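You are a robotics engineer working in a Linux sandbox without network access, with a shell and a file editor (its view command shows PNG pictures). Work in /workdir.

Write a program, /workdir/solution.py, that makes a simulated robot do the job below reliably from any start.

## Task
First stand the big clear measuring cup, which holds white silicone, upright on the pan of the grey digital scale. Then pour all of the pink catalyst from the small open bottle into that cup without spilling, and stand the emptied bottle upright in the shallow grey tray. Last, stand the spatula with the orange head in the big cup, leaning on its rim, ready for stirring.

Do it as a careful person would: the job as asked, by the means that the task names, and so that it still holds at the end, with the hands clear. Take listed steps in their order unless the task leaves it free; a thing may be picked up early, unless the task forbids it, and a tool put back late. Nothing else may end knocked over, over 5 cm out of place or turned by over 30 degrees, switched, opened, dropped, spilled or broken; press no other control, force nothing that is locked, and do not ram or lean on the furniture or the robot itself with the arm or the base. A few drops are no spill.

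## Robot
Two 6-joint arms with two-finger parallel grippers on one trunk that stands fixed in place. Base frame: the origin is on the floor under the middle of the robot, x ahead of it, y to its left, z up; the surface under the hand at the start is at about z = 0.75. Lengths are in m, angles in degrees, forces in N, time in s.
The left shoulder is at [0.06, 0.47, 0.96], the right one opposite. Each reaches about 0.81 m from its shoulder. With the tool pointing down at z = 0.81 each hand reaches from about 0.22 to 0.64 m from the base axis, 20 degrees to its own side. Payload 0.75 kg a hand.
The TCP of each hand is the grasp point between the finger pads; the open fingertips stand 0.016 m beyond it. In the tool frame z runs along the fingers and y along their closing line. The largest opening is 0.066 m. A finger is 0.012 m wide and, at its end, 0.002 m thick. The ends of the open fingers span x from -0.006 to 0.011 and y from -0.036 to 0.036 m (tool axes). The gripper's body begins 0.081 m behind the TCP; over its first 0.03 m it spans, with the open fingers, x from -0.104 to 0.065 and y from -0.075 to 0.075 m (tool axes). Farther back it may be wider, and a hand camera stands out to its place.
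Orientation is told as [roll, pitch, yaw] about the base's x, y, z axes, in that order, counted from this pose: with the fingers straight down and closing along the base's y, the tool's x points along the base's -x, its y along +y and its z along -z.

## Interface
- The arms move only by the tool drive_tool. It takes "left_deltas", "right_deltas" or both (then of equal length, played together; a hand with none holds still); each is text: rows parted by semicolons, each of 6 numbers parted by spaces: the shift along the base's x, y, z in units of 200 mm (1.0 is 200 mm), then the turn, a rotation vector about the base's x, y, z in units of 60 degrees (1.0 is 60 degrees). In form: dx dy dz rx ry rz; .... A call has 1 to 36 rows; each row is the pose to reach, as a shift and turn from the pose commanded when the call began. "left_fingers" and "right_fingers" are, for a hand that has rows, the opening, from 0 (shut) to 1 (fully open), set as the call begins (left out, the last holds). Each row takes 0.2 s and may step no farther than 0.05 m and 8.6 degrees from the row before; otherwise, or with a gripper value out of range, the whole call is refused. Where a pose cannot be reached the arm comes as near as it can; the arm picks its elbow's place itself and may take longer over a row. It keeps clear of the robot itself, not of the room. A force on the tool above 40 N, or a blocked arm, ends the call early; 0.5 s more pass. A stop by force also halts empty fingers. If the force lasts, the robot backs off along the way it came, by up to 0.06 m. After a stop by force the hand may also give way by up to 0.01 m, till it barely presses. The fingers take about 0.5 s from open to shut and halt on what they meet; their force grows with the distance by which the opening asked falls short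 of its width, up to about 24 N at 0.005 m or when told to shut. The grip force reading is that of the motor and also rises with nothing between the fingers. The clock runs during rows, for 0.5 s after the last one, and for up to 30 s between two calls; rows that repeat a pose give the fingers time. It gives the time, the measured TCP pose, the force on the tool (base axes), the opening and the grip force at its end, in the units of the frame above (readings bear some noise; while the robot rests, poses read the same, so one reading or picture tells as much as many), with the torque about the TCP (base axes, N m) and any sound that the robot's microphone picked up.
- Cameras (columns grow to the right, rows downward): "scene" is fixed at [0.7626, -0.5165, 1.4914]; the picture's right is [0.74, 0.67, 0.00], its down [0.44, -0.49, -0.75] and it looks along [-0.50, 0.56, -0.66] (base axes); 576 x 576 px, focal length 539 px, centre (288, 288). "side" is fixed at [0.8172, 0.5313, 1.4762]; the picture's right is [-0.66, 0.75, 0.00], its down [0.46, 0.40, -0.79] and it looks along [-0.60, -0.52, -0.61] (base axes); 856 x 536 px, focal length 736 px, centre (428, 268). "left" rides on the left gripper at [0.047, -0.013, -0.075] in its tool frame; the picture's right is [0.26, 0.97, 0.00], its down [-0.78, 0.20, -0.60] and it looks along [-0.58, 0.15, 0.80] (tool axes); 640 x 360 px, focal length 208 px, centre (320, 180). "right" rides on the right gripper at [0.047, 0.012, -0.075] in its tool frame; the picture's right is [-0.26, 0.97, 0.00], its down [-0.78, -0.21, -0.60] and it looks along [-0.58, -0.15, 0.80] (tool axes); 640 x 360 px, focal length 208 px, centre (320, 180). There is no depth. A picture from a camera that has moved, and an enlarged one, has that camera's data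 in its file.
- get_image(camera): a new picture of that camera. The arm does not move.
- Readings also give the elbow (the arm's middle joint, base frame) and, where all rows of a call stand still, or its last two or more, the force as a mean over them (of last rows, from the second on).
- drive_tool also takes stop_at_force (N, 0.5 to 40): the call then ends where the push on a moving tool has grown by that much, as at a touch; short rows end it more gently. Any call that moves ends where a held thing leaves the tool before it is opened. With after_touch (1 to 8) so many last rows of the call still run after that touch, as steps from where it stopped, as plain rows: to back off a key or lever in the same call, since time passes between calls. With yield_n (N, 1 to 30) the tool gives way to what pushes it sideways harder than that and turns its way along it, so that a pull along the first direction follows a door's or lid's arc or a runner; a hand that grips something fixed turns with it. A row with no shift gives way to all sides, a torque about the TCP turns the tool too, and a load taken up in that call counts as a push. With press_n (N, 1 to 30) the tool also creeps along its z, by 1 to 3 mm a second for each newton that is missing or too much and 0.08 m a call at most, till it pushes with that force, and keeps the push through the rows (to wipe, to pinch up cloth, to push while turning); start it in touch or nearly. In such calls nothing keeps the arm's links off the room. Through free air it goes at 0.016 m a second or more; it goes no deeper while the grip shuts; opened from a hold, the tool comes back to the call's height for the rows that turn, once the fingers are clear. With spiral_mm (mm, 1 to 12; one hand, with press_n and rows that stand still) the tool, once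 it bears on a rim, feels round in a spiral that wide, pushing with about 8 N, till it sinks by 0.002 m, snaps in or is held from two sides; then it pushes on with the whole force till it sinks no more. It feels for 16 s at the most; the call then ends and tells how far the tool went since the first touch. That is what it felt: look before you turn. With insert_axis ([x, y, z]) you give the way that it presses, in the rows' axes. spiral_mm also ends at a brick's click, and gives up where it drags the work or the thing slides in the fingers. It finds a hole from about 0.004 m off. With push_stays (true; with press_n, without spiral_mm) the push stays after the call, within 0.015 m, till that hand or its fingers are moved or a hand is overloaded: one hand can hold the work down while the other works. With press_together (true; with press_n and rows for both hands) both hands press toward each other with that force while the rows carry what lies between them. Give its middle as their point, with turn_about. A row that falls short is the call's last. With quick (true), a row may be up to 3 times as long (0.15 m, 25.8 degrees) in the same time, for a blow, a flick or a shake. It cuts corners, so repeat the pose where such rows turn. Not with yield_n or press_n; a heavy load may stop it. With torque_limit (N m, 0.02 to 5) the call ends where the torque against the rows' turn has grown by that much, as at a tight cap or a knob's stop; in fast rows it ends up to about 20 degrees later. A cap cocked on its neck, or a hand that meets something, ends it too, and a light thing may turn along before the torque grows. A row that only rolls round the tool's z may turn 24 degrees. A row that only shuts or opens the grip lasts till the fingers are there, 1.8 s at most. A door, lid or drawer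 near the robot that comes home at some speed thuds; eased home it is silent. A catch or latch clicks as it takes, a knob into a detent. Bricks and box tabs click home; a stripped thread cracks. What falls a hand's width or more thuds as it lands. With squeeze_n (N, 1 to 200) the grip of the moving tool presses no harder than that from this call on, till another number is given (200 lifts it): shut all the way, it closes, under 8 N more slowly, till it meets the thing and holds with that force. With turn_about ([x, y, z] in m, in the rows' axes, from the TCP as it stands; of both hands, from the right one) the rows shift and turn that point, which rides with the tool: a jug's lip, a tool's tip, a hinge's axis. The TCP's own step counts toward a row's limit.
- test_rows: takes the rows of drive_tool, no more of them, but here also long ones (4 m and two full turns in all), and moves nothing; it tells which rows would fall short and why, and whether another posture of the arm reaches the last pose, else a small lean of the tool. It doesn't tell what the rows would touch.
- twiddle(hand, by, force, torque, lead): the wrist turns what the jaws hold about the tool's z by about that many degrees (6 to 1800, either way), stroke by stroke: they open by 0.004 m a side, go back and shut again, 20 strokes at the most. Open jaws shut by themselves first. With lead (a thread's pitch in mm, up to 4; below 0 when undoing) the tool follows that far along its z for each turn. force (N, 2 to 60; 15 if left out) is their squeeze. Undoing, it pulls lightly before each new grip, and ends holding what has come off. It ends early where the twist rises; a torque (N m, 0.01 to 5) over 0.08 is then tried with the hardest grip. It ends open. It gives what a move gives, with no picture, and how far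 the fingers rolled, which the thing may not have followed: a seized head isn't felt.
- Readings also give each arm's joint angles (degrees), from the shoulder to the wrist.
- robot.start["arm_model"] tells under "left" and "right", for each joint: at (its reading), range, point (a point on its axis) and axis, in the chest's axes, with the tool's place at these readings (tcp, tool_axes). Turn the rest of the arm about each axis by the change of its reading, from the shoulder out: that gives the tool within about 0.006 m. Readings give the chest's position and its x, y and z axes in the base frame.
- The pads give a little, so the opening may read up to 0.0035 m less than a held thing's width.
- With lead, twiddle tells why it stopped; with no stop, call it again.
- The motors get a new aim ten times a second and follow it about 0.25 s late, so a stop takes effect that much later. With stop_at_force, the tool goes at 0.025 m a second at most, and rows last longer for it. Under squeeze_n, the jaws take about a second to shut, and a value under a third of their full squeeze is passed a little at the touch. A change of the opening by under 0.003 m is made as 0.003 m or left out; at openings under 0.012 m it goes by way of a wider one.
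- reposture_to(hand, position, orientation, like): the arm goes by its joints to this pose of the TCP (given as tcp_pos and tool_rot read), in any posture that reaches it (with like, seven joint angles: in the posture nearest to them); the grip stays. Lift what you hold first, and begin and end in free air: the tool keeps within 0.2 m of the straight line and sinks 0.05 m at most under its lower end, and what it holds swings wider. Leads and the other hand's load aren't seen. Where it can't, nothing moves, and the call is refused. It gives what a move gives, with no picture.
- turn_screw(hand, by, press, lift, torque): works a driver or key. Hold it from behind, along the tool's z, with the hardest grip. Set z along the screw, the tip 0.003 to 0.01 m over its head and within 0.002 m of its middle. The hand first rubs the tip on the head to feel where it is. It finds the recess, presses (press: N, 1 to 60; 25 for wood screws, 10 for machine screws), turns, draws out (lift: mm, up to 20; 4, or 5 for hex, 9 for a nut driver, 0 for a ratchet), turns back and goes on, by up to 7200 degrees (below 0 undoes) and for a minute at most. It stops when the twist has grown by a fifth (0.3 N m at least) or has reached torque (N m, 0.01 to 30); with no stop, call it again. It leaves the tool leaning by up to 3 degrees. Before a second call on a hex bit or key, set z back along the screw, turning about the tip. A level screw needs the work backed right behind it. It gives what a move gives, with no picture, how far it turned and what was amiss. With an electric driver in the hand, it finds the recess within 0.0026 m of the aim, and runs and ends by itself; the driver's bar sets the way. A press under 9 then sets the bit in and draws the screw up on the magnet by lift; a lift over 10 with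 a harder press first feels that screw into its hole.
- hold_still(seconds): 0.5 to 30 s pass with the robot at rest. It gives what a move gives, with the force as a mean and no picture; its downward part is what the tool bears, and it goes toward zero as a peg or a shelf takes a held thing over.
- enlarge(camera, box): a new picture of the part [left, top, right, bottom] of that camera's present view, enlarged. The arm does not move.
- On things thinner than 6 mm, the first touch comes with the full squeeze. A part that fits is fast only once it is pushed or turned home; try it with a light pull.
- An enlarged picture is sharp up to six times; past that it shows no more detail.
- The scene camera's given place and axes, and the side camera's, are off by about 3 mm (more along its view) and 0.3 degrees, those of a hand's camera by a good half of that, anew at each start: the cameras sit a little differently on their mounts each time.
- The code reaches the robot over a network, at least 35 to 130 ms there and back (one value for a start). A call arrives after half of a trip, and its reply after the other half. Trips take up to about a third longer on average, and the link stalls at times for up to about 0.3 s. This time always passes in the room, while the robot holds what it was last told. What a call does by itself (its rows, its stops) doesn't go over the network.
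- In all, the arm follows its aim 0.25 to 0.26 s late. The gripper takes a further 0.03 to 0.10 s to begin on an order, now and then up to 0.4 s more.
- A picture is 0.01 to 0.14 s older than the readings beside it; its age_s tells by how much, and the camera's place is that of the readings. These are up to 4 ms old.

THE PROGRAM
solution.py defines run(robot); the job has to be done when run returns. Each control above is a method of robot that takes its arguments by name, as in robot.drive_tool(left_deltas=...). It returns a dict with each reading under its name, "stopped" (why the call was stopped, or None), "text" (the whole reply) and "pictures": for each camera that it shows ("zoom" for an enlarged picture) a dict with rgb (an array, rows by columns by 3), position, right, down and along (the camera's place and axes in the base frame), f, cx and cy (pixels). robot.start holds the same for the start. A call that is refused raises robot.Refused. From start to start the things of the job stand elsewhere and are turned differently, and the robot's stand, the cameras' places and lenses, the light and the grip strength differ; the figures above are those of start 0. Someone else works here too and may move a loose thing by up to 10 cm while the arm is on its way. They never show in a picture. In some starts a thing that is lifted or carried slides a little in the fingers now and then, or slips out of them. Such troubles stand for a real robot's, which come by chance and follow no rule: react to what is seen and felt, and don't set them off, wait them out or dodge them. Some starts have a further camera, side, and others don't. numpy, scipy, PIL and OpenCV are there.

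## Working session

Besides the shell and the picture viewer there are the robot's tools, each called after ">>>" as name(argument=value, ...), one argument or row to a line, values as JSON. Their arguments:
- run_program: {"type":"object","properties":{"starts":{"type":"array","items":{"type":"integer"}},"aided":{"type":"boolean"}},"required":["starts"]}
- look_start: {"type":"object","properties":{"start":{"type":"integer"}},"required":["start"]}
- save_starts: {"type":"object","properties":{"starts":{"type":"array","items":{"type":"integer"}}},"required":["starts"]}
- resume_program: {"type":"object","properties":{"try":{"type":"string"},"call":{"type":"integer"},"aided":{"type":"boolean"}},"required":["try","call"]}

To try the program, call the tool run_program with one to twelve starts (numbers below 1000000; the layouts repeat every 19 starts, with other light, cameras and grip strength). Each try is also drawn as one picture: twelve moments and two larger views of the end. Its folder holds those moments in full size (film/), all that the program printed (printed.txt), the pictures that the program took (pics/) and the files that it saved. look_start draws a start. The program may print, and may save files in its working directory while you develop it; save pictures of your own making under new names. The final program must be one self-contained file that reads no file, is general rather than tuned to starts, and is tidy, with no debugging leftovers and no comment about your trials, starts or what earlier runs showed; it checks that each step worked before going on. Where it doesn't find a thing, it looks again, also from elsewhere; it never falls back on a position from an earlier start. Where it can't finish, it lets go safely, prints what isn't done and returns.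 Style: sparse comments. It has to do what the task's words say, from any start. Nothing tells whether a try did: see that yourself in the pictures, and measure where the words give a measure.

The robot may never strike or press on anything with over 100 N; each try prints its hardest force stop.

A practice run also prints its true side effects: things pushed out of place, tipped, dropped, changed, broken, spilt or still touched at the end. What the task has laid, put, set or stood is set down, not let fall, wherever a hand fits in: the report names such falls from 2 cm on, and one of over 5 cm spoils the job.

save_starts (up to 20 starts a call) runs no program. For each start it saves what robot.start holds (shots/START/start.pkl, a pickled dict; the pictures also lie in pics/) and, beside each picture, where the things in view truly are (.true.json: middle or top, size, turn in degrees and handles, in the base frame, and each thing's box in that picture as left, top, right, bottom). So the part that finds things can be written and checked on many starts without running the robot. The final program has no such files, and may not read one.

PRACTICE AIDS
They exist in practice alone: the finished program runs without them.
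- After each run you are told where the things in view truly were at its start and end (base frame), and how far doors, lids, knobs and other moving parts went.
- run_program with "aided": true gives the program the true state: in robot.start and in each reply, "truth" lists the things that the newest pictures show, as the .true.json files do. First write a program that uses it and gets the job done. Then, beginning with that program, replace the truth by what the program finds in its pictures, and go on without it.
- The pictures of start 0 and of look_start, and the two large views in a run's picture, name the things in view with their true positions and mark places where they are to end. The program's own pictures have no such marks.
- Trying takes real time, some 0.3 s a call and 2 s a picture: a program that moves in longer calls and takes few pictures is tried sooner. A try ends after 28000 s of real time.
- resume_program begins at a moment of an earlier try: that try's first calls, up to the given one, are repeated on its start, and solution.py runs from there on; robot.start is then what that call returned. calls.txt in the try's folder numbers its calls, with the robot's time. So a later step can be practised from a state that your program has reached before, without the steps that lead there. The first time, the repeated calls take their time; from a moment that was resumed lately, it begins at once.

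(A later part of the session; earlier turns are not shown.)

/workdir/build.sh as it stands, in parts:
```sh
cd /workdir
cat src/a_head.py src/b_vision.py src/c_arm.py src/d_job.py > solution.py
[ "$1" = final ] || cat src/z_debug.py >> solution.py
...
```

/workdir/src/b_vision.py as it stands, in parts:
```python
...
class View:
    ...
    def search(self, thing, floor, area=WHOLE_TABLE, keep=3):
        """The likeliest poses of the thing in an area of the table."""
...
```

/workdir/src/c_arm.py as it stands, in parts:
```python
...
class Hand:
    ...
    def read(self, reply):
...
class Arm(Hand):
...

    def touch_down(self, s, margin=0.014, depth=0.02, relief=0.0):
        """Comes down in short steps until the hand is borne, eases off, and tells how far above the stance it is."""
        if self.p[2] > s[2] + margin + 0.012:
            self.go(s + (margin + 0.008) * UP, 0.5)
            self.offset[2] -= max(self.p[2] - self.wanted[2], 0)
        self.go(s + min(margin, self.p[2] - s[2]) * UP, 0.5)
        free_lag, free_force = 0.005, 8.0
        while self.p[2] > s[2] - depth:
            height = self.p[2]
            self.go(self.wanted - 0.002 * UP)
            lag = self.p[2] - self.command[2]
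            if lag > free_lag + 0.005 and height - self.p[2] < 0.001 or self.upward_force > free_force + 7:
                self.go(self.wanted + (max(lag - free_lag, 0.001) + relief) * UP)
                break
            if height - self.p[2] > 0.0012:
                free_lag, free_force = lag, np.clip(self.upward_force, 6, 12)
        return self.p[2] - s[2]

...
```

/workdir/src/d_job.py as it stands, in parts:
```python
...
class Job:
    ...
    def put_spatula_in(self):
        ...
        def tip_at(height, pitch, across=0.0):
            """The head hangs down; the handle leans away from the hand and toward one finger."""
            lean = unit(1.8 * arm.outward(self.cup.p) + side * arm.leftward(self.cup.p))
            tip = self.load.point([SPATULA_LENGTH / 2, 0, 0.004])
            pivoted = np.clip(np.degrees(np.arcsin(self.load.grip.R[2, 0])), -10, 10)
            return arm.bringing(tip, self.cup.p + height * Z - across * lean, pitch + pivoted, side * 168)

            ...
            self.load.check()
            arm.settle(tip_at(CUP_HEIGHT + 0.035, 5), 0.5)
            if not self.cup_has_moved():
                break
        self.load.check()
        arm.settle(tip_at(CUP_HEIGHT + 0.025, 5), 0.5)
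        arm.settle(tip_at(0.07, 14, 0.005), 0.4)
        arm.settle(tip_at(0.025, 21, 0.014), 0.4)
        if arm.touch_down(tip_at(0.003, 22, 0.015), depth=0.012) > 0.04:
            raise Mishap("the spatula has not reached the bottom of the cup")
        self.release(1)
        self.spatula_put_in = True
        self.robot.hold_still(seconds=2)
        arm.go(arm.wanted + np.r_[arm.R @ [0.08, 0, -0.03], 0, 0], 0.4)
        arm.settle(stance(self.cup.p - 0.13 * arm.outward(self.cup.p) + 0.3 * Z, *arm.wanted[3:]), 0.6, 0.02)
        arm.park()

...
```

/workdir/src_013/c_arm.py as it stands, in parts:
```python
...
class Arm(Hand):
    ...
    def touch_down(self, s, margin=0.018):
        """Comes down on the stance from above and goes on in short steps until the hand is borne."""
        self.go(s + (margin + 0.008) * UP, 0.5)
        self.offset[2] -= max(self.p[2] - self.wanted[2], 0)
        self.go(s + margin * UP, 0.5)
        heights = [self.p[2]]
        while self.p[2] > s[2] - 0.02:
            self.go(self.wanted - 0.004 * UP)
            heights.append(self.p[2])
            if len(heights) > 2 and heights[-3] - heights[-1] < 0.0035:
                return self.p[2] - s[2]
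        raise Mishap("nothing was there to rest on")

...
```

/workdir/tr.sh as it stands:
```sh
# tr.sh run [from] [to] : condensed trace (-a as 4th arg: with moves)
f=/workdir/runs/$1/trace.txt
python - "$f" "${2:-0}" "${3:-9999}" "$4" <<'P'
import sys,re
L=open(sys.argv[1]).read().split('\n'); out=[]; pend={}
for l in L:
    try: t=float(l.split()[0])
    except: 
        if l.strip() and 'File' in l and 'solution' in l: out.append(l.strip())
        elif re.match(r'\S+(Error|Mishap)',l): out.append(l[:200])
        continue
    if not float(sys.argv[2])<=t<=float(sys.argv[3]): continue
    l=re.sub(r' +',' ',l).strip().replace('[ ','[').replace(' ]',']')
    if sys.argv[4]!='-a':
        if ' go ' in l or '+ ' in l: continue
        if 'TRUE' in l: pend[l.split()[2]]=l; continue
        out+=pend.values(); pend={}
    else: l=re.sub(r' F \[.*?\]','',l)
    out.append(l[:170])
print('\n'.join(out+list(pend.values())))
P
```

```bash
cd /workdir; sh tr.sh 038_start90 296 360 -a | cut -c1-170; grep -h "fit.*left scale" runs/038*/trace.txt | awk '{print $6}' | tr '\n' ' '
```

```text
301.8 TRUE spatula [0.332, -0.097, 1.08] yaw -157.0 tilt 70
302.8 TRUE spatula [0.324, -0.09, 1.082] yaw -157.0 tilt 71
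303.6 TRUE spatula [0.319, -0.082, 1.084] yaw -162.0 tilt 75
303.6 cross r dt 0.8 dc [-3. 3. 1. -4. 0.] dp [-4. 4. 2.] w 0.0133 q [53 -15 0 121 -1 -3 -162]
305.0 TRUE spatula [0.313, -0.078, 1.084] yaw -161.0 tilt 75
305.0 go r [0.32 -0.103 1.13 15. -168.] err [4.6 12.5 9.1] off [7. 6. 21. -2. 5.] w 0.0133 q [54 -15 0 121 2 -3 -165] #244
305.0 fit 76 right spatula 2.15 seen 0.72 [-0.055 -0.002 0.021] up [0.6 -1.3] yaw -179
305.0 held spatula [-2.5 -2. 7.2] turn [-0.4 1.7 0.]
309.9 TRUE spatula [0.47, 0.097, 1.052] yaw 168.0 tilt 85
309.9 go r [0.482 0.062 1.096 4.388 -168.] err [-3.5 13.5 11.8] off [7. 6. 21. -2. 5.] w 0.0133 q [52 29 0 76 0 -11 -163] #246
311.1 TRUE spatula [0.475, 0.087, 1.034] yaw 173.0 tilt 84
311.1 go r [0.482 0.062 1.096 4.388 -168.] err [1.5 4.7 -6.] off [11. -7. 9. -1. 5.] w 0.0133 q [51 29 0 78 0 -12 -163] #247
312.0 TRUE spatula [0.476, 0.083, 1.027] yaw 175.0 tilt 83
312.0 go r [0.482 0.062 1.096 4.388 -168.] err [2.9 1.5 -13.1] off [9. -12. 15. -2. 5.] w 0.0133 q [50 29 0 79 0 -13 -163] #248
313.2 TRUE spatula [0.474, 0.082, 1.038] yaw 172.0 tilt 84
313.2 go r [0.482 0.062 1.096 4.388 -168.] err [0.5 -0.4 -2.1] off [7. -13. 28. -3. 5.] w 0.0133 q [50 28 0 79 -1 -13 -162] #249
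313.2 fit 77 scene+ cup with catalyst 0.65 seen 1.00 [0.45 0.088 0.777] up [0. 0.] yaw -0
313.2 still cup with catalyst True
313.2 fit 78 right spatula 1.85 seen 0.86 [-0.059 -0.003 0.023] up [1.1 -1.7] yaw -179
313.2 held spatula [-3.9 -0.4 2.1] turn [-0.4 -0.4 0.1]
315.0 TRUE spatula [0.473, 0.08, 1.032] yaw 170.0 tilt 84
315.0 go r [0.482 0.059 1.089 3.968 -168.] err [0.4 -0.6 -1.2] off [7. -13. 28. -3. 5.] w 0.0133 q [50 28 0 81 1 -14 -163] #252
317.6 TRUE spatula [0.478, 0.085, 0.974] yaw -169.0 tilt 77
317.6 go r [0.493 0.078 1.011 12.968 -168.] err [-2.8 -8.1 19.4] off [7. -13. 28. -3. 5.] w 0.0133 q [50 34 0 78 0 -10 -162] #253
318.9 TRUE spatula [0.481, 0.091, 0.954] yaw -165.0 tilt 75
318.9 go r [0.493 0.078 1.011 12.968 -168.] err [1. -1.2 -0.7] off [9. -5. 9. -1. 5.] w 0.0133 q [51 36 0 76 -1 -9 -162] #254
320.9 TRUE spatula [0.482, 0.096, 0.906] yaw -155.0 tilt 69
320.9 go r [0.497 0.09 0.962 19.968 -168.] err [1.3 -2.9 0.1] off [9. -5. 9. -1. 5.] w 0.0133 q [51 42 0 71 3 -3 -166] #255
321.8 TRUE spatula [0.482, 0.098, 0.898] yaw -155.0 tilt 68
321.8 go r [0.498 0.091 0.954 20.968 -168.] err [1.4 -2.5 0.1] off [9. -5. 9. -1. 5.] w 0.0134 q [51 43 0 70 -1 -3 -162] #256
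322.8 go r [0.498 0.091 0.952 19.968 -168.] err [1. -1.9 0.9] off [9. -5. 9. -1. 5.] w 0.0133 q [51 43 0 70 -4 -3 -159] #257
323.7 TRUE spatula [0.482, 0.098, 0.895] yaw -155.0 tilt 68
323.7 go r [0.498 0.091 0.95 19.968 -168.] err [1.1 -1.9 1.6] off [9. -5. 9. -1. 5.] w 0.0133 q [51 43 0 70 -4 -3 -159] #258
324.7 TRUE spatula [0.482, 0.099, 0.892] yaw -155.0 tilt 68
324.7 go r [0.498 0.091 0.948 19.968 -168.] err [1.1 -1.4 0.8] off [9. -5. 9. -1. 5.] w 0.0133 q [51 44 0 70 -4 -3 -159] #259
325.7 go r [0.498 0.091 0.946 19.968 -168.] err [1.5 -1. 1.2] off [9. -5. 9. -1. 5.] w 0.0133 q [51 44 0 70 -4 -4 -159] #260
326.7 go r [0.498 0.091 0.944 19.968 -168.] err [1.5 -0.7 3.2] off [9. -5. 9. -1. 5.] w 0.0133 q [51 44 0 70 -4 -4 -159] #261
327.7 go r [0.498 0.091 0.942 19.968 -168.] err [1.4 -0.2 5.4] off [9. -5. 9. -1. 5.] w 0.0133 q [51 44 0 70 -3 -4 -160] #262
328.6 TRUE spatula [0.482, 0.101, 0.89] yaw -156.0 tilt 69
328.6 go r [0.498 0.091 0.94 19.968 -168.] err [1. 0.3 6.2] off [9. -5. 9. -1. 5.] w 0.0133 q [51 44 0 70 -3 -5 -160] #263
329.6 TRUE spatula [0.482, 0.101, 0.888] yaw -156.0 tilt 69
329.6 go r [0.498 0.091 0.938 19.968 -168.] err [0.9 0.3 6.3] off [9. -5. 9. -1. 5.] w 0.0133 q [51 44 0 70 -3 -5 -160] #264
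330.5 TRUE cup [0.449, 0.091, 0.836] yaw -32.0 tilt 1
330.5 TRUE spatula [0.482, 0.101, 0.886] yaw -155.0 tilt 69
330.5 go r [0.498 0.091 0.936 19.968 -168.] err [0.9 0.7 6.5] off [9. -5. 9. -1. 5.] w 0.0133 q [51 44 0 70 -3 -5 -160] #265
331.5 TRUE spatula [0.482, 0.101, 0.884] yaw -155.0 tilt 69
331.5 go r [0.498 0.091 0.934 19.968 -168.] err [0.9 0.7 6.4] off [9. -5. 9. -1. 5.] w 0.0133 q [51 45 0 70 -2 -5 -160] #266
332.4 go r [0.498 0.091 0.932 19.968 -168.] err [0.9 0.9 8.1] off [9. -5. 9. -1. 5.] w 0.0133 q [51 45 0 70 -2 -6 -160] #267
333.4 go r [0.498 0.091 0.93 19.968 -168.] err [0.9 1.2 9.9] off [9. -5. 9. -1. 5.] w 0.0133 q [51 45 0 70 -2 -6 -160] #268
334.3 go r [0.498 0.091 0.928 19.968 -168.] err [0.9 1.4 11.9] off [9. -5. 9. -1. 5.] w 0.0133 q [51 45 0 71 -2 -6 -161] #269
335.3 go r [0.498 0.091 0.933 19.968 -168.] err [0.7 1.6 6.4] off [9. -5. 9. -1. 5.] w 0.0133 q [51 45 0 71 -3 -6 -160] #270
335.3 touch right -0.1
337.0 TRUE cup [0.457, 0.09, 0.836] yaw -31.0 tilt 0
337.0 TRUE spatula [0.483, 0.093, 0.882] yaw 177.0 tilt 64
337.0 fingers right 1 0.0659
339.6 TRUE cup [0.46, 0.09, 0.836] yaw -31.0 tilt 0
339.6 TRUE spatula [0.487, 0.097, 0.881] yaw -174.0 tilt 72
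342.0 cross r dt 0.9 dc [2. -2. 12. 3. 0.] dp [3. -3. 12.] w 0.0659 q [50 43 0 68 2 3 -164]
343.3 go r [0.51 0.08 1.017 19.968 -168.] err [2.5 1.6 -31.4] off [9. -5. 9. -1. 5.] w 0.0659 q [50 41 0 66 1 6 -164] #275
345.8 cross r dt 0.9 dc [-15. -11. 7. -4. 0.] dp [-17. -10. 9.] w 0.0659 q [51 25 0 87 -1 -3 -162]
347.7 go r [0.379 -0.018 1.077 19.968 -168.] err [7.2 2.1 -8.9] off [9. -5. 9. -1. 5.] w 0.0659 q [54 7 0 106 4 -4 -166] #278
350.5 go r [0.296 -0.428 1.08 90. 0.] err [6.2 -7.7 0.5] off [0. 0. 3. 0. 0.] w 0.0659 q [10 -21 0 108 0 94 0] #279
350.5 fit 79 scene+ cup with catalyst 0.58 seen 1.00 [0.461 0.086 0.777] up [0. 0.] yaw -0
350.5 still cup with catalyst True
350.5 fit 80 scene+ cup with catalyst 0.68 seen 1.00 [0.461 0.086 0.777] up [0. 0.] yaw -0
350.5 share 80 scene+ 1.0
350.5 DONE stand_spatula_in_cup
1.19 1.19 0.69 1.24 1.24 0.72 1.22 1.22 0.83 1.29 1.29 0.85 1.13 1.11 0.68 1.34 1.35 0.77 1.33 1.33 0.77 1.37 1.36 0.69 
```

View /workdir/runs/038_start90/film.png

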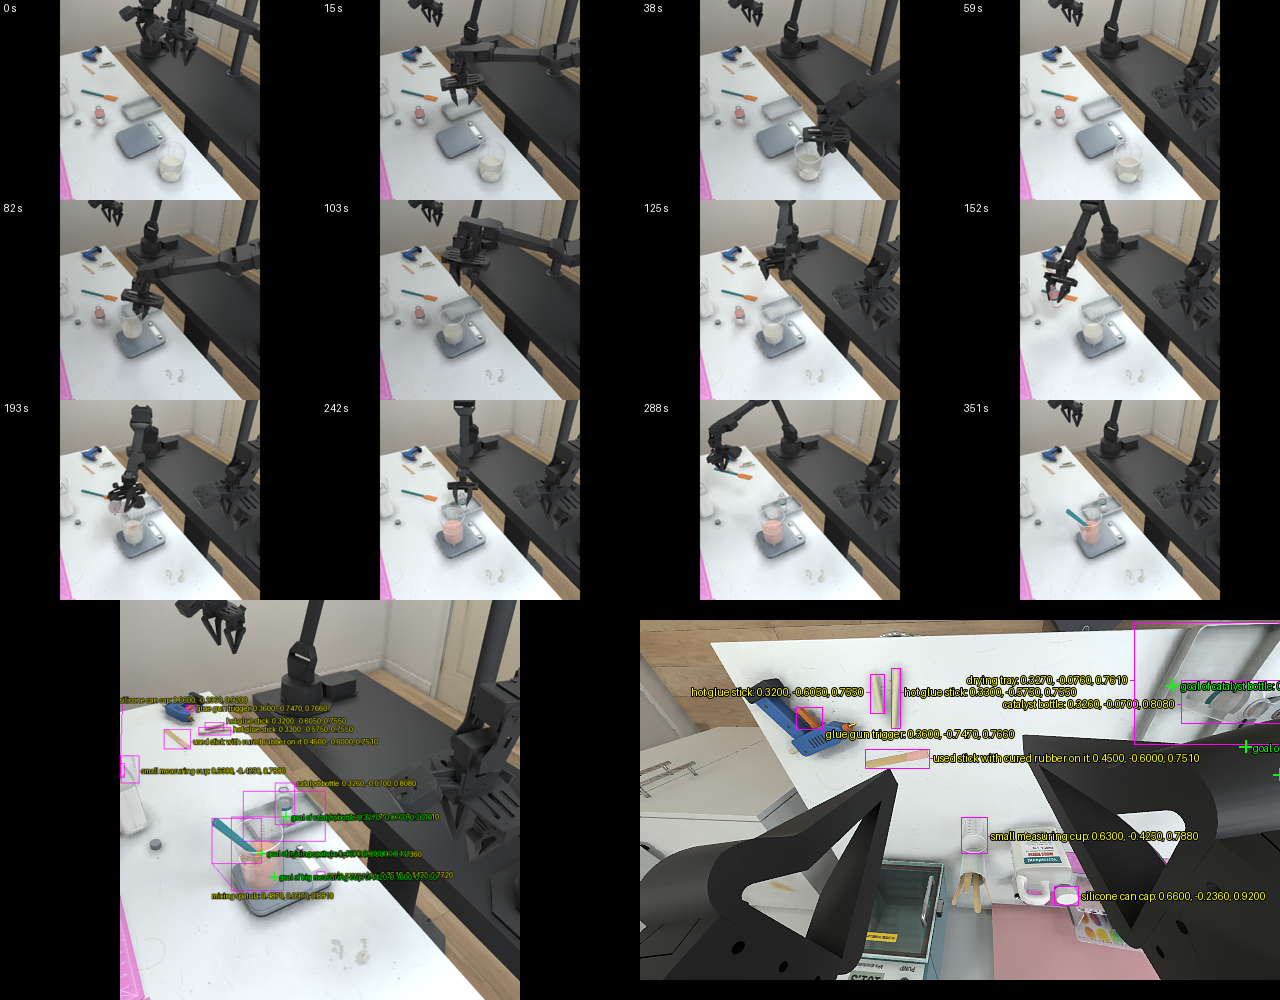

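```bash
cd /workdir && cat > t_rel.py <<'P'
import re,sys,glob,numpy as np
for f in sorted(sum([glob.glob('runs/%s*/trace.txt'%a) for a in sys.argv[1:]],[])):
    L=open(f).read().split('\n'); k=[i for i,l in enumerate(L) if 'touch right' in l]
    if not k: continue
    k=k[-1]
    def true(name,i):
        for l in L[i::-1]:
            m=re.search(r'TRUE %s \[(.*?)\] yaw (\S+) tilt (\S+)'%name,l)
            if m: return np.array(eval(m[1])),float(m[2]),float(m[3])
    if not true('spatula',k) or true('spatula',k)[0][2]<.85: continue
    errs=[float(re.search(r'err \[(.*?)\]',l)[1].split()[2]) for l in L[k-40:k] if ' go r' in l][-9:]
    j=[i for i,l in enumerate(L) if 'fingers right 1' in l][-1]
    c0,s0=true('cup',k),true('spatula',k); c1=true('cup',j); c2,s2=true('cup',len(L)-1),true('spatula',len(L)-1)
    out=c0[0][:2]-[.06,-.47]; out/=np.linalg.norm(out); B=np.array([out,[-out[1],out[0]]])
    g=lambda v:(B@v[:2]*1000).round().astype(int)
    print(f.split('/')[1],'held',g(s0[0]-c0[0]),'z',s0[0][2],'tilt',s0[2],'| slide',g(c1[0]-c0[0]),g(c2[0]-c0[0]),'| end',g(s2[0]-c2[0]),s2[0][2],'errs',np.round(errs).astype(int))
P
python t_rel.py 035 037 038
```

```text
035_start60 held [ 16 -14] z 0.886 tilt 73.0 | slide [0 0] [0 0] | end [ 22 -12] 0.874 errs [2 2 3 4 4 5 7 9 4]
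035_start69 held [23 19] z 0.883 tilt 70.0 | slide [0 0] [0 0] | end [20 15] 0.875 errs [ 3  3  6  5  6  8 10 11  5]
035_start70 held [18 14] z 0.882 tilt 67.0 | slide [0 0] [0 0] | end [24 11] 0.875 errs [5 2 1 3 4 2 4 4 3]
035_start71 held [ 26 -21] z 0.885 tilt 71.0 | slide [0 0] [0 0] | end [ 22 -15] 0.875 errs [ 4  4  5  5  5  7  9 11  5]
035_start72 held [24 17] z 0.883 tilt 67.0 | slide [0 0] [0 0] | end [23 13] 0.874 errs [-1  1  2  2  2  2  5  7  1]
035_start73 held [17 15] z 0.88 tilt 64.0 | slide [-1 -2] [-1 -2] | end [24  9] 0.874 errs [ 0  0 -1  0  1  3  5  7  0]
035_start74 held [26 14] z 0.882 tilt 66.0 | slide [0 0] [0 0] | end [23 10] 0.874 errs [ 3  3  3  4  4  6  8 10  4]
035_start75 held [ 21 -27] z 0.892 tilt 73.0 | slide [0 0] [0 0] | end [ 19 -20] 0.875 errs [5 5 6 5 5 5 5 5 5]
037_start76 held [ 21 -20] z 0.883 tilt 68.0 | slide [0 0] [0 0] | end [ 22 -15] 0.875 errs [ 5  5  5  4  4  6  8 10  4]
037_start81 held [ 33 -13] z 0.879 tilt 58.0 | slide [-2  0] [ 6 -6] | end [ 22 -15] 0.875 errs [ 2  3  6  5  6  8 10 11  4]
037_start83 held [15 16] z 0.892 tilt 70.0 | slide [0 0] [0 0] | end [23 11] 0.874 errs [5 4 4 4 3 4 3 3 4]
037_start85 held [ 25 -18] z 0.881 tilt 66.0 | slide [0 0] [0 0] | end [ 26 -10] 0.874 errs [3 3 2 4 4 6 7 9 2]
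037_start86 held [ 21 -27] z 0.887 tilt 70.0 | slide [0 0] [0 0] | end [ 22 -16] 0.875 errs [5 6 5 6 6 6 6 6 6]
038_start81 held [ 23 -20] z 0.881 tilt 66.0 | slide [0 0] [0 0] | end [ 22 -16] 0.874 errs [ 3  5  5  6  8  9 10 12  5]
038_start84 held [25 15] z 0.884 tilt 68.0 | slide [0 0] [0 0] | end [23  9] 0.874 errs [ 5  4  6  4  5  7  9 11  4]
038_start87 held [ 25 -16] z 0.882 tilt 67.0 | slide [0 0] [0 0] | end [ 24 -10] 0.874 errs [ 3  5  5  5  5  7  9 11  5]
038_start88 held [25 15] z 0.888 tilt 68.0 | slide [0 0] [0 0] | end [23 11] 0.874 errs [6 5 3 5 6 6 5 6 6]
038_start89 held [27 15] z 0.884 tilt 68.0 | slide [0 0] [0 0] | end [23 11] 0.874 errs [ 6  7  6  7  7  8 10 12  6]
038_start90 held [ 27 -21] z 0.884 tilt 69.0 | slide [ 4 -7] [  5 -10] | end [ 21 -18] 0.881 errs [ 5  6  6  6  6  8 10 12  6]
038_start91 held [21 16] z 0.884 tilt 69.0 | slide [0 0] [0 0] | end [18 16] 0.874 errs [0 0 3 3 3 5 6 8 3]
038_start92 held [22 18] z 0.88 tilt 65.0 | slide [0 0] [0 0] | end [23 12] 0.875 errs [ 0 -2  0  2  2  4  5  7  2]
```

```bash
cd /workdir && python - <<'P'
def edit(p,*pairs):
    s=open(p).read()
    for old,new in pairs:
        assert s.count(old)==1, old
        s=s.replace(old,new)
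    open(p,'w').write(s)
edit('src/d_job.py',("arm.touch_down(tip_at(0.003, 22, 0.015), depth=0.012)","arm.touch_down(tip_at(0.003, 22, 0.015))"))
edit('src/c_arm.py',("margin=0.014, depth=0.02, relief=0.0","margin=0.014, relief=0.0"),("while self.p[2] > s[2] - depth:","while self.p[2] > s[2] - 0.02:"))
P
grep -n "depth" src/[cd]*.py; sh build.sh; cp -r src src_039; free -m | head -2
```

```text
1184 solution.py
               total        used        free      shared  buff/cache   available
Mem:            3984         338        3638          13         243        3646
```

>>> run_program(
  starts=[93,94,95,96,97,98,99,100,101,102],
)

```text
start 93: the program ran to its end; ended at 422 s after 256 calls; force stops 0; side effects: none; picture: runs/039_start93/film.png
truly, at the start (base frame, m): big measuring cup middle [0.315, 0.381, 0.811], turned 43.0 degrees; scale pan top [0.392, 0.1, 0.775], turned -88.0 degrees; catalyst bottle middle [0.491, -0.134, 0.804], turned -101.0 degrees; drying tray middle [0.305, -0.052, 0.761], turned 6.0 degrees; mixing spatula middle [0.436, -0.248, 0.754], turned 23.0 degrees; scale power key middle [0.301, 0.147, 0.772], slid to -0.0 (shut 0.0, open 0.002); scale tare key middle [0.301, 0.053, 0.772], slid to -0.0 (shut 0.0, open 0.002); digital scale middle [0.37, 0.1, 0.762], turned -90.0 degrees; silicone can cap middle [0.61, -0.236, 0.92], turned -82.0 degrees
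truly, at the end (base frame, m): big measuring cup middle [0.391, 0.09, 0.836], turned 13.0 degrees; scale pan top [0.392, 0.1, 0.775], turned -88.0 degrees; catalyst bottle middle [0.305, -0.059, 0.808], turned -79.0 degrees; drying tray middle [0.306, -0.051, 0.761], turned 6.0 degrees; mixing spatula middle [0.389, 0.116, 0.875], turned -89.0 degrees; hot glue stick middle [0.28, -0.575, 0.755], turned -15.0 degrees; hot glue stick middle [0.27, -0.605, 0.755], turned -2.0 degrees; used stick with cured rubber on it middle [0.4, -0.6, 0.751], turned -78.0 degrees; silicone can cap middle [0.61, -0.236, 0.92], turned -82.0 degrees; small measuring cup middle [0.58, -0.425, 0.788], turned -70.0 degrees; scale power key middle [0.301, 0.147, 0.772], slid to -0.0 (shut 0.0, open 0.002); can of silicone middle [0.615, -0.268, 0.843], turned -82.0 degrees; glue gun trigger middle [0.31, -0.747, 0.766], turned to -0.0 degrees (shut 0.0, open 20.0)
truly, parts that move: scale power key slides from 0 (shut) to 2 (open) mm: -0 at the start, -0 to -0 on the way, -0 at the end; scale tare key slides from 0 (shut) to 2 (open) mm: -0 at the start, -0 to -0 on the way, -0 at the end; glue gun trigger turns from 0 (shut) to 20 (open) degrees: -0 at the start, -0 to -0 on the way, -0 at the end
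t 419.5 real 1673 pics 87 done 4 []

start 94: the program ran to its end; ended at 410 s after 249 calls; force stops 0; side effects: none; picture: runs/039_start94/film.png
truly, at the start (base frame, m): big measuring cup middle [0.433, 0.278, 0.811], turned 108.0 degrees; scale pan top [0.442, 0.1, 0.775], turned -88.0 degrees; catalyst bottle middle [0.562, -0.004, 0.804], turned -70.0 degrees; drying tray middle [0.32, -0.103, 0.761], turned -162.0 degrees; mixing spatula middle [0.362, -0.289, 0.754], turned 179.0 degrees; scale power key middle [0.351, 0.147, 0.772], slid to -0.0 (shut 0.0, open 0.002); scale tare key middle [0.351, 0.053, 0.772], slid to -0.0 (shut 0.0, open 0.002); digital scale middle [0.42, 0.1, 0.762], turned -90.0 degrees
truly, at the end (base frame, m): big measuring cup middle [0.445, 0.095, 0.836], turned 98.0 degrees; scale pan top [0.442, 0.1, 0.775], turned -88.0 degrees; catalyst bottle middle [0.322, -0.101, 0.808], turned -57.0 degrees; drying tray middle [0.321, -0.101, 0.761], turned -162.0 degrees; mixing spatula middle [0.464, 0.112, 0.874], turned -138.0 degrees; hot glue stick middle [0.33, -0.575, 0.755], turned -15.0 degrees; hot glue stick middle [0.32, -0.605, 0.755], turned -2.0 degrees; used stick with cured rubber on it middle [0.45, -0.6, 0.751], turned -78.0 degrees; scale power key middle [0.351, 0.147, 0.772], slid to -0.0 (shut 0.0, open 0.002); silicone can cap middle [0.66, -0.236, 0.92], turned -82.0 degrees; small measuring cup middle [0.63, -0.425, 0.788], turned -70.0 degrees; glue gun trigger middle [0.36, -0.747, 0.766], turned to -0.0 degrees (shut 0.0, open 20.0)
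truly, parts that move: scale power key slides from 0 (shut) to 2 (open) mm: -0 at the start, -0 to -0 on the way, -0 at the end; scale tare key slides from 0 (shut) to 2 (open) mm: -0 at the start, -0 to -0 on the way, -0 at the end; glue gun trigger turns from 0 (shut) to 20 (open) degrees: -0 at the start, -0 to -0 on the way, -0 at the end
t 408.9 real 1668 pics 72 done 4 []

start 95: the program ran to its end; ended at 404 s after 300 calls; force stops 0; side effects: none; picture: runs/039_start95/film.png
truly, at the start (base frame, m): big measuring cup middle [0.358, 0.287, 0.811], turned -55.0 degrees; scale pan top [0.392, 0.1, 0.775], turned -88.0 degrees; catalyst bottle middle [0.46, -0.197, 0.804], turned -126.0 degrees; drying tray middle [0.29, -0.08, 0.761], turned -90.0 degrees; mixing spatula middle [0.366, -0.273, 0.754], turned 175.0 degrees; scale power key middle [0.301, 0.147, 0.772], slid to -0.0 (shut 0.0, open 0.002); scale tare key middle [0.301, 0.053, 0.772], slid to -0.0 (shut 0.0, open 0.002); digital scale middle [0.37, 0.1, 0.762], turned -90.0 degrees; silicone can cap middle [0.61, -0.236, 0.92], turned -82.0 degrees
truly, at the end (base frame, m): big measuring cup middle [0.425, 0.09, 0.836], turned -62.0 degrees; scale pan top [0.392, 0.1, 0.775], turned -88.0 degrees; catalyst bottle middle [0.291, -0.074, 0.808], turned -101.0 degrees; drying tray middle [0.291, -0.078, 0.761], turned -90.0 degrees; mixing spatula middle [0.446, 0.106, 0.875], turned -140.0 degrees; hot glue stick middle [0.28, -0.575, 0.755], turned -15.0 degrees; hot glue stick middle [0.27, -0.605, 0.755], turned -2.0 degrees; used stick with cured rubber on it middle [0.4, -0.6, 0.751], turned -78.0 degrees; silicone can cap middle [0.61, -0.236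, 0.92], turned -82.0 degrees; small measuring cup middle [0.58, -0.425, 0.788], turned -70.0 degrees; scale power key middle [0.301, 0.147, 0.772], slid to -0.0 (shut 0.0, open 0.002); can of silicone middle [0.615, -0.268, 0.843], turned -82.0 degrees; glue gun trigger middle [0.31, -0.747, 0.766], turned to -0.0 degrees (shut 0.0, open 20.0)
truly, parts that move: scale power key slides from 0 (shut) to 2 (open) mm: -0 at the start, -0 to -0 on the way, -0 at the end; scale tare key slides from 0 (shut) to 2 (open) mm: -0 at the start, -0 to -0 on the way, -0 at the end; glue gun trigger turns from 0 (shut) to 20 (open) degrees: -0 at the start, -0 to -0 on the way, -0 at the end
t 399.9 real 1672 pics 86 done 4 ['271.0 spatula has slid in the fingers']

start 96: the program ran to its end; ended at 426 s after 262 calls; force stops 0; side effects: none; picture: runs/039_start96/film.png
truly, at the start (base frame, m): big measuring cup middle [0.449, 0.359, 0.811], turned 70.0 degrees; scale pan top [0.392, 0.1, 0.775], turned -88.0 degrees; catalyst bottle middle [0.414, -0.042, 0.804], turned 171.0 degrees; drying tray middle [0.29, -0.08, 0.761], turned -90.0 degrees; mixing spatula middle [0.314, -0.274, 0.754], turned -136.0 degrees; scale tare key middle [0.301, 0.053, 0.772], slid to -0.0 (shut 0.0, open 0.002); scale power key middle [0.301, 0.147, 0.772], slid to -0.0 (shut 0.0, open 0.002); digital scale middle [0.37, 0.1, 0.762], turned -90.0 degrees; silicone can cap middle [0.61, -0.236, 0.92], turned -82.0 degrees
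truly, at the end (base frame, m): big measuring cup middle [0.39, 0.088, 0.836], turned 43.0 degrees; scale pan top [0.392, 0.1, 0.775], turned -88.0 degrees; catalyst bottle middle [0.299, -0.079, 0.808], turned 171.0 degrees; drying tray middle [0.292, -0.077, 0.761], turned -90.0 degrees; mixing spatula middle [0.388, 0.114, 0.875], turned -86.0 degrees; hot glue stick middle [0.28, -0.575, 0.755], turned -15.0 degrees; hot glue stick middle [0.27, -0.605, 0.755], turned -2.0 degrees; used stick with cured rubber on it middle [0.4, -0.6, 0.751], turned -78.0 degrees; silicone can cap middle [0.61, -0.236, 0.92], turned -82.0 degrees; small measuring cup middle [0.58, -0.425, 0.788], turned -70.0 degrees; scale power key middle [0.301, 0.147, 0.772], slid to -0.0 (shut 0.0, open 0.002); can of silicone middle [0.615, -0.268, 0.843], turned -82.0 degrees; glue gun trigger middle [0.31, -0.747, 0.766], turned to -0.0 degrees (shut 0.0, open 20.0)
truly, parts that move: scale tare key slides from 0 (shut) to 2 (open) mm: -0 at the start, -0 to -0 on the way, -0 at the end; scale power key slides from 0 (shut) to 2 (open) mm: -0 at the start, -0 to -0 on the way, -0 at the end; glue gun trigger turns from 0 (shut) to 20 (open) degrees: -0 at the start, -0 to -0 on the way, -0 at the end
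t 425.4 real 1684 pics 78 done 4 ['301.3 spatula is not where it was']

start 97: the program ran to its end; ended at 447 s after 278 calls; force stops 0; side effects: none; picture: runs/039_start97/film.png
truly, at the start (base frame, m): big measuring cup middle [0.363, 0.437, 0.811], turned 78.0 degrees; scale pan top [0.392, 0.15, 0.775], turned -88.0 degrees; catalyst bottle middle [0.539, -0.015, 0.804], turned -154.0 degrees; drying tray middle [0.326, -0.003, 0.761], turned 1.0 degrees; mixing spatula middle [0.414, -0.24, 0.754], turned -9.0 degrees; scale power key middle [0.301, 0.197, 0.772], slid to -0.0 (shut 0.0, open 0.002); digital scale middle [0.37, 0.15, 0.762], turned -90.0 degrees; scale tare key middle [0.301, 0.103, 0.772], slid to -0.0 (shut 0.0, open 0.002); hot glue stick middle [0.28, -0.525, 0.755], turned -15.0 degrees; hot glue stick middle [0.27, -0.555, 0.755], turned -2.0 degrees; used stick with cured rubber on it middle [0.4, -0.55, 0.751], turned -78.0 degrees
truly, at the end (base frame, m): big measuring cup middle [0.393, 0.147, 0.836], turned 48.0 degrees; scale pan top [0.392, 0.15, 0.775], turned -88.0 degrees; catalyst bottle middle [0.303, -0.01, 0.808], turned -130.0 degrees; drying tray middle [0.327, -0.002, 0.761], turned 1.0 degrees; mixing spatula middle [0.395, 0.172, 0.874], turned -95.0 degrees; hot glue stick middle [0.28, -0.525, 0.755], turned -15.0 degrees; hot glue stick middle [0.27, -0.555, 0.755], turned -2.0 degrees; used stick with cured rubber on it middle [0.4, -0.55, 0.751], turned -78.0 degrees; scale power key middle [0.301, 0.197, 0.772], slid to -0.0 (shut 0.0, open 0.002); small measuring cup middle [0.58, -0.375, 0.788], turned -70.0 degrees; glue gun trigger middle [0.31, -0.697, 0.766],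 turned to -0.0 degrees (shut 0.0, open 20.0); silicone can cap middle [0.61, -0.186, 0.92], turned -82.0 degrees; cordless glue gun middle [0.303, -0.705, 0.766], turned -70.0 degrees; digital scale middle [0.37, 0.15, 0.762], turned -90.0 degrees; scale tare key middle [0.301, 0.103, 0.772], slid to -0.0 (shut 0.0, open 0.002); can of silicone middle [0.615, -0.218, 0.843], turned -82.0 degrees
truly, parts that move: scale power key slides from 0 (shut) to 2 (open) mm: -0 at the start, -0 to -0 on the way, -0 at the end; scale tare key slides from 0 (shut) to 2 (open) mm: -0 at the start, -0 to -0 on the way, -0 at the end; glue gun trigger turns from 0 (shut) to 20 (open) degrees: -0 at the start, -0 to -0 on the way, -0 at the end
t 446.2 real 1697 pics 81 done 4 ['325.2 MISHAP stopped in row 1 (right hand): the held thing l']

start 98: the program ran to its end; ended at 382 s after 230 calls; force stops 0; side effects: none; picture: runs/039_start98/film.png
truly, at the start (base frame, m): big measuring cup middle [0.283, 0.321, 0.811], turned -17.0 degrees; scale pan top [0.342, 0.05, 0.775], turned -88.0 degrees; catalyst bottle middle [0.47, -0.04, 0.804], turned -135.0 degrees; drying tray middle [0.298, -0.126, 0.761], turned -1.0 degrees; mixing spatula middle [0.361, -0.346, 0.754], turned 65.0 degrees; scale tare key middle [0.251, 0.003, 0.772], slid to -0.0 (shut 0.0, open 0.002); digital scale middle [0.32, 0.05, 0.762], turned -90.0 degrees; scale power key middle [0.251, 0.097, 0.772], slid to -0.0 (shut 0.0, open 0.002); silicone can cap middle [0.56, -0.286, 0.92], turned -82.0 degrees
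truly, at the end (base frame, m): big measuring cup middle [0.347, 0.04, 0.836], turned -32.0 degrees; scale pan top [0.342, 0.05, 0.775], turned -88.0 degrees; catalyst bottle middle [0.298, -0.136, 0.808], turned -127.0 degrees; drying tray middle [0.298, -0.125, 0.761], turned -1.0 degrees; mixing spatula middle [0.37, 0.052, 0.874], turned -153.0 degrees; silicone can cap middle [0.56, -0.286, 0.92], turned -82.0 degrees; can of silicone middle [0.565, -0.318, 0.843], turned -82.0 degrees; small measuring cup middle [0.53, -0.475, 0.788], turned -70.0 degrees; hot glue stick middle [0.23, -0.625, 0.755], turned -15.0 degrees; used stick with cured rubber on it middle [0.35, -0.65, 0.751], turned -78.0 degrees; hot glue stick middle [0.22, -0.655, 0.755], turned -2.0 degrees; microfibre cloth middle [0.515, 0.568, 0.761], its own corners [[0.439, 0.651, 0.753], [0.436, 0.641, 0.759], [0.423, 0.636, 0.762], [0.445, 0.652, 0.77]], 27% lying open; wooden mixing stick middle [0.634, -0.485, 0.827], turned -164.0 degrees; wooden mixing stick middle [0.651, -0.449, 0.827], turned 102.0 degrees; notebook middle [0.265, 0.735, 0.756], turned 7.0 degrees
truly, parts that move: scale tare key slides from 0 (shut) to 2 (open) mm: -0 at the start, -0 to -0 on the way, -0 at the end; scale power key slides from 0 (shut) to 2 (open) mm: -0 at the start, -0 to -0 on the way, -0 at the end
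t 379.5 real 1532 pics 69 done 4 []

start 99: the program ran to its end; ended at 471 s after 279 calls; force stops 0; side effects: none; picture: runs/039_start99/film.png
truly, at the start (base frame, m): big measuring cup middle [0.468, 0.412, 0.811], turned 40.0 degrees; scale pan top [0.442, 0.15, 0.775], turned -88.0 degrees; catalyst bottle middle [0.502, -0.075, 0.804], turned -4.0 degrees; drying tray middle [0.325, -0.022, 0.761], turned 15.0 degrees; mixing spatula middle [0.499, -0.264, 0.754], turned -162.0 degrees; scale power key middle [0.351, 0.197, 0.772], slid to -0.0 (shut 0.0, open 0.002); scale tare key middle [0.351, 0.103, 0.772], slid to -0.0 (shut 0.0, open 0.002); digital scale middle [0.42, 0.15, 0.762], turned -90.0 degrees; hot glue stick middle [0.33, -0.525, 0.755], turned -15.0 degrees; hot glue stick middle [0.32, -0.555, 0.755], turned -2.0 degrees; used stick with cured rubber on it middle [0.45, -0.55, 0.751], turned -78.0 degrees
truly, at the end (base frame, m): big measuring cup middle [0.453, 0.159, 0.836], turned 14.0 degrees; scale pan top [0.442, 0.15, 0.775], turned -88.0 degrees; catalyst bottle middle [0.323, -0.017, 0.808], turned 17.0 degrees; drying tray middle [0.326, -0.02, 0.761], turned 15.0 degrees; mixing spatula middle [0.451, 0.185, 0.874], turned -87.0 degrees; hot glue stick middle [0.33, -0.525, 0.755], turned -15.0 degrees; hot glue stick middle [0.32, -0.555, 0.755], turned -2.0 degrees; used stick with cured rubber on it middle [0.45, -0.55, 0.751], turned -78.0 degrees; scale power key middle [0.351, 0.197, 0.772], slid to -0.0 (shut 0.0, open 0.002); glue gun trigger middle [0.36, -0.697, 0.766], turned to -0.0 degrees (shut 0.0, open 20.0); cordless glue gun middle [0.353, -0.705, 0.766], turned -70.0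 degrees; digital scale middle [0.42, 0.15, 0.762], turned -90.0 degrees; small measuring cup middle [0.63, -0.375, 0.788], turned -70.0 degrees
truly, parts that move: scale power key slides from 0 (shut) to 2 (open) mm: -0 at the start, -0 to -0 on the way, -0 at the end; scale tare key slides from 0 (shut) to 2 (open) mm: -0 at the start, -0 to -0 on the way, -0 at the end; glue gun trigger turns from 0 (shut) to 20 (open) degrees: -0 at the start, -0 to -0 on the way, -0 at the end
t 465.3 real 1822 pics 81 done 4 ['339.2 MISHAP stopped in row 6 (right hand): the held thing l']

start 100: the program ran to its end; ended at 416 s after 260 calls; force stops 0; side effects: none; picture: runs/039_start100/film.png
truly, at the start (base frame, m): big measuring cup middle [0.517, 0.29, 0.811], turned -73.0 degrees; scale pan top [0.492, 0.1, 0.775], turned -88.0 degrees; catalyst bottle middle [0.593, -0.148, 0.804], turned 74.0 degrees; drying tray middle [0.363, -0.112, 0.761], turned -45.0 degrees; mixing spatula middle [0.492, -0.263, 0.754], turned -171.0 degrees; scale power key middle [0.401, 0.147, 0.772], slid to -0.0 (shut 0.0, open 0.002); scale tare key middle [0.401, 0.053, 0.772], slid to -0.0 (shut 0.0, open 0.002); digital scale middle [0.47, 0.1, 0.762], turned -90.0 degrees
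truly, at the end (base frame, m): big measuring cup middle [0.495, 0.101, 0.836], turned -85.0 degrees; scale pan top [0.492, 0.1, 0.775], turned -88.0 degrees; catalyst bottle middle [0.366, -0.109, 0.808], turned 93.0 degrees; drying tray middle [0.364, -0.111, 0.761], turned -45.0 degrees; mixing spatula middle [0.521, 0.107, 0.875], turned -161.0 degrees; hot glue stick middle [0.38, -0.575, 0.755], turned -15.0 degrees; hot glue stick middle [0.37, -0.605, 0.755], turned -2.0 degrees; used stick with cured rubber on it middle [0.5, -0.6, 0.751], turned -78.0 degrees; scale power key middle [0.401, 0.147, 0.772], slid to -0.0 (shut 0.0, open 0.002)
truly, parts that move: scale power key slides from 0 (shut) to 2 (open) mm: -0 at the start, -0 to -0 on the way, -0 at the end; scale tare key slides from 0 (shut) to 2 (open) mm: -0 at the start, -0 to -0 on the way, -0 at the end
t 414.8 real 1736 pics 72 done 4 []

start 101: the program ran to its end; ended at 423 s after 249 calls; force stops 0; side effects: none; picture: runs/039_start101/film.png
truly, at the start (base frame, m): big measuring cup middle [0.443, 0.26, 0.811], turned 70.0 degrees; scale pan top [0.442, 0.1, 0.775], turned -88.0 degrees; catalyst bottle middle [0.454, -0.047, 0.804], turned -75.0 degrees; drying tray middle [0.308, -0.079, 0.761], turned 175.0 degrees; mixing spatula middle [0.416, -0.306, 0.754], turned -7.0 degrees; scale power key middle [0.351, 0.147, 0.772], slid to -0.0 (shut 0.0, open 0.002); scale tare key middle [0.351, 0.053, 0.772], slid to -0.0 (shut 0.0, open 0.002); digital scale middle [0.42, 0.1, 0.762], turned -90.0 degrees
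truly, at the end (base frame, m): big measuring cup middle [0.446, 0.095, 0.836], turned 65.0 degrees; scale pan top [0.442, 0.1, 0.775], turned -88.0 degrees; catalyst bottle middle [0.306, -0.07, 0.808], turned -64.0 degrees; drying tray middle [0.309, -0.078, 0.761], turned 175.0 degrees; mixing spatula middle [0.452, 0.121, 0.874], turned -104.0 degrees; hot glue stick middle [0.33, -0.575, 0.755], turned -15.0 degrees; hot glue stick middle [0.32, -0.605, 0.755], turned -2.0 degrees; used stick with cured rubber on it middle [0.45, -0.6, 0.751], turned -78.0 degrees; scale power key middle [0.351, 0.147, 0.772], slid to -0.0 (shut 0.0, open 0.002); silicone can cap middle [0.66, -0.236, 0.92], turned -82.0 degrees; small measuring cup middle [0.63, -0.425, 0.788], turned -70.0 degrees
truly, parts that move: scale power key slides from 0 (shut) to 2 (open) mm: -0 at the start, -0 to -0 on the way, -0 at the end; scale tare key slides from 0 (shut) to 2 (open) mm: -0 at the start, -0 to -0 on the way, -0 at the end; glue gun trigger turns from 0 (shut) to 20 (open) degrees: -0 at the start, -0 to -0 on the way, -0 at the end
t 421.8 real 1595 pics 72 done 4 []

start 102: the program did not end by itself; ended at 41 s after 34 calls; force stops 0; side effects: measuring cup is still touched; picture: runs/039_start102/film.png
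truly, at the start (base frame, m): big measuring cup middle [0.404, 0.28, 0.811], turned -14.0 degrees; scale pan top [0.392, 0.1, 0.775], turned -88.0 degrees; catalyst bottle middle [0.495, -0.13, 0.804], turned -125.0 degrees; drying tray middle [0.335, -0.109, 0.761], turned -42.0 degrees; mixing spatula middle [0.433, -0.356, 0.754], turned -115.0 degrees; scale power key middle [0.301, 0.147, 0.772], slid to -0.0 (shut 0.0, open 0.002); scale tare key middle [0.301, 0.053, 0.772], slid to -0.0 (shut 0.0, open 0.002); digital scale middle [0.37, 0.1, 0.762], turned -90.0 degrees; silicone can cap middle [0.61, -0.236, 0.92], turned -82.0 degrees
truly, at the end (base frame, m): big measuring cup middle [0.389, 0.096, 0.877], turned -24.0 degrees; scale pan top [0.392, 0.1, 0.775], turned -88.0 degrees; catalyst bottle middle [0.495, -0.13, 0.804], turned -125.0 degrees; drying tray middle [0.335, -0.109, 0.761], turned -42.0 degrees; mixing spatula middle [0.433, -0.356, 0.754], turned -115.0 degrees; digital scale middle [0.37, 0.1, 0.762], turned -90.0 degrees; scale power key middle [0.301, 0.147, 0.772], slid to -0.0 (shut 0.0, open 0.002); scale tare key middle [0.301, 0.053, 0.772], slid to -0.0 (shut 0.0, open 0.002); hot glue stick middle [0.28, -0.575, 0.755], turned -15.0 degrees; hot glue stick middle [0.27, -0.605, 0.755], turned -2.0 degrees; used stick with cured rubber on it middle [0.4, -0.6, 0.751], turned -78.0 degrees; catalyst bottle cap middle [0.58, -0.14, 0.757], turned -90.0 degrees; silicone can cap middle [0.61, -0.236, 0.92], turned -82.0 degrees; small measuring cup middle [0.58, -0.425, 0.788], turned -70.0 degrees; can of silicone middle [0.615, -0.268, 0.843], turned -82.0 degrees; glue gun trigger middle [0.31, -0.747, 0.766], turned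 to -0.0 degrees (shut 0.0, open 20.0)
truly, parts that move: scale power key slides from 0 (shut) to 2 (open) mm: -0 at the start, -0 to -0 on the way, -0 at the end; scale tare key slides from 0 (shut) to 2 (open) mm: -0 at the start, -0 to -0 on the way, -0 at the end; glue gun trigger turns from 0 (shut) to 20 (open) degrees: -0 at the start, -0 to -0 on the way, -0 at the end
```

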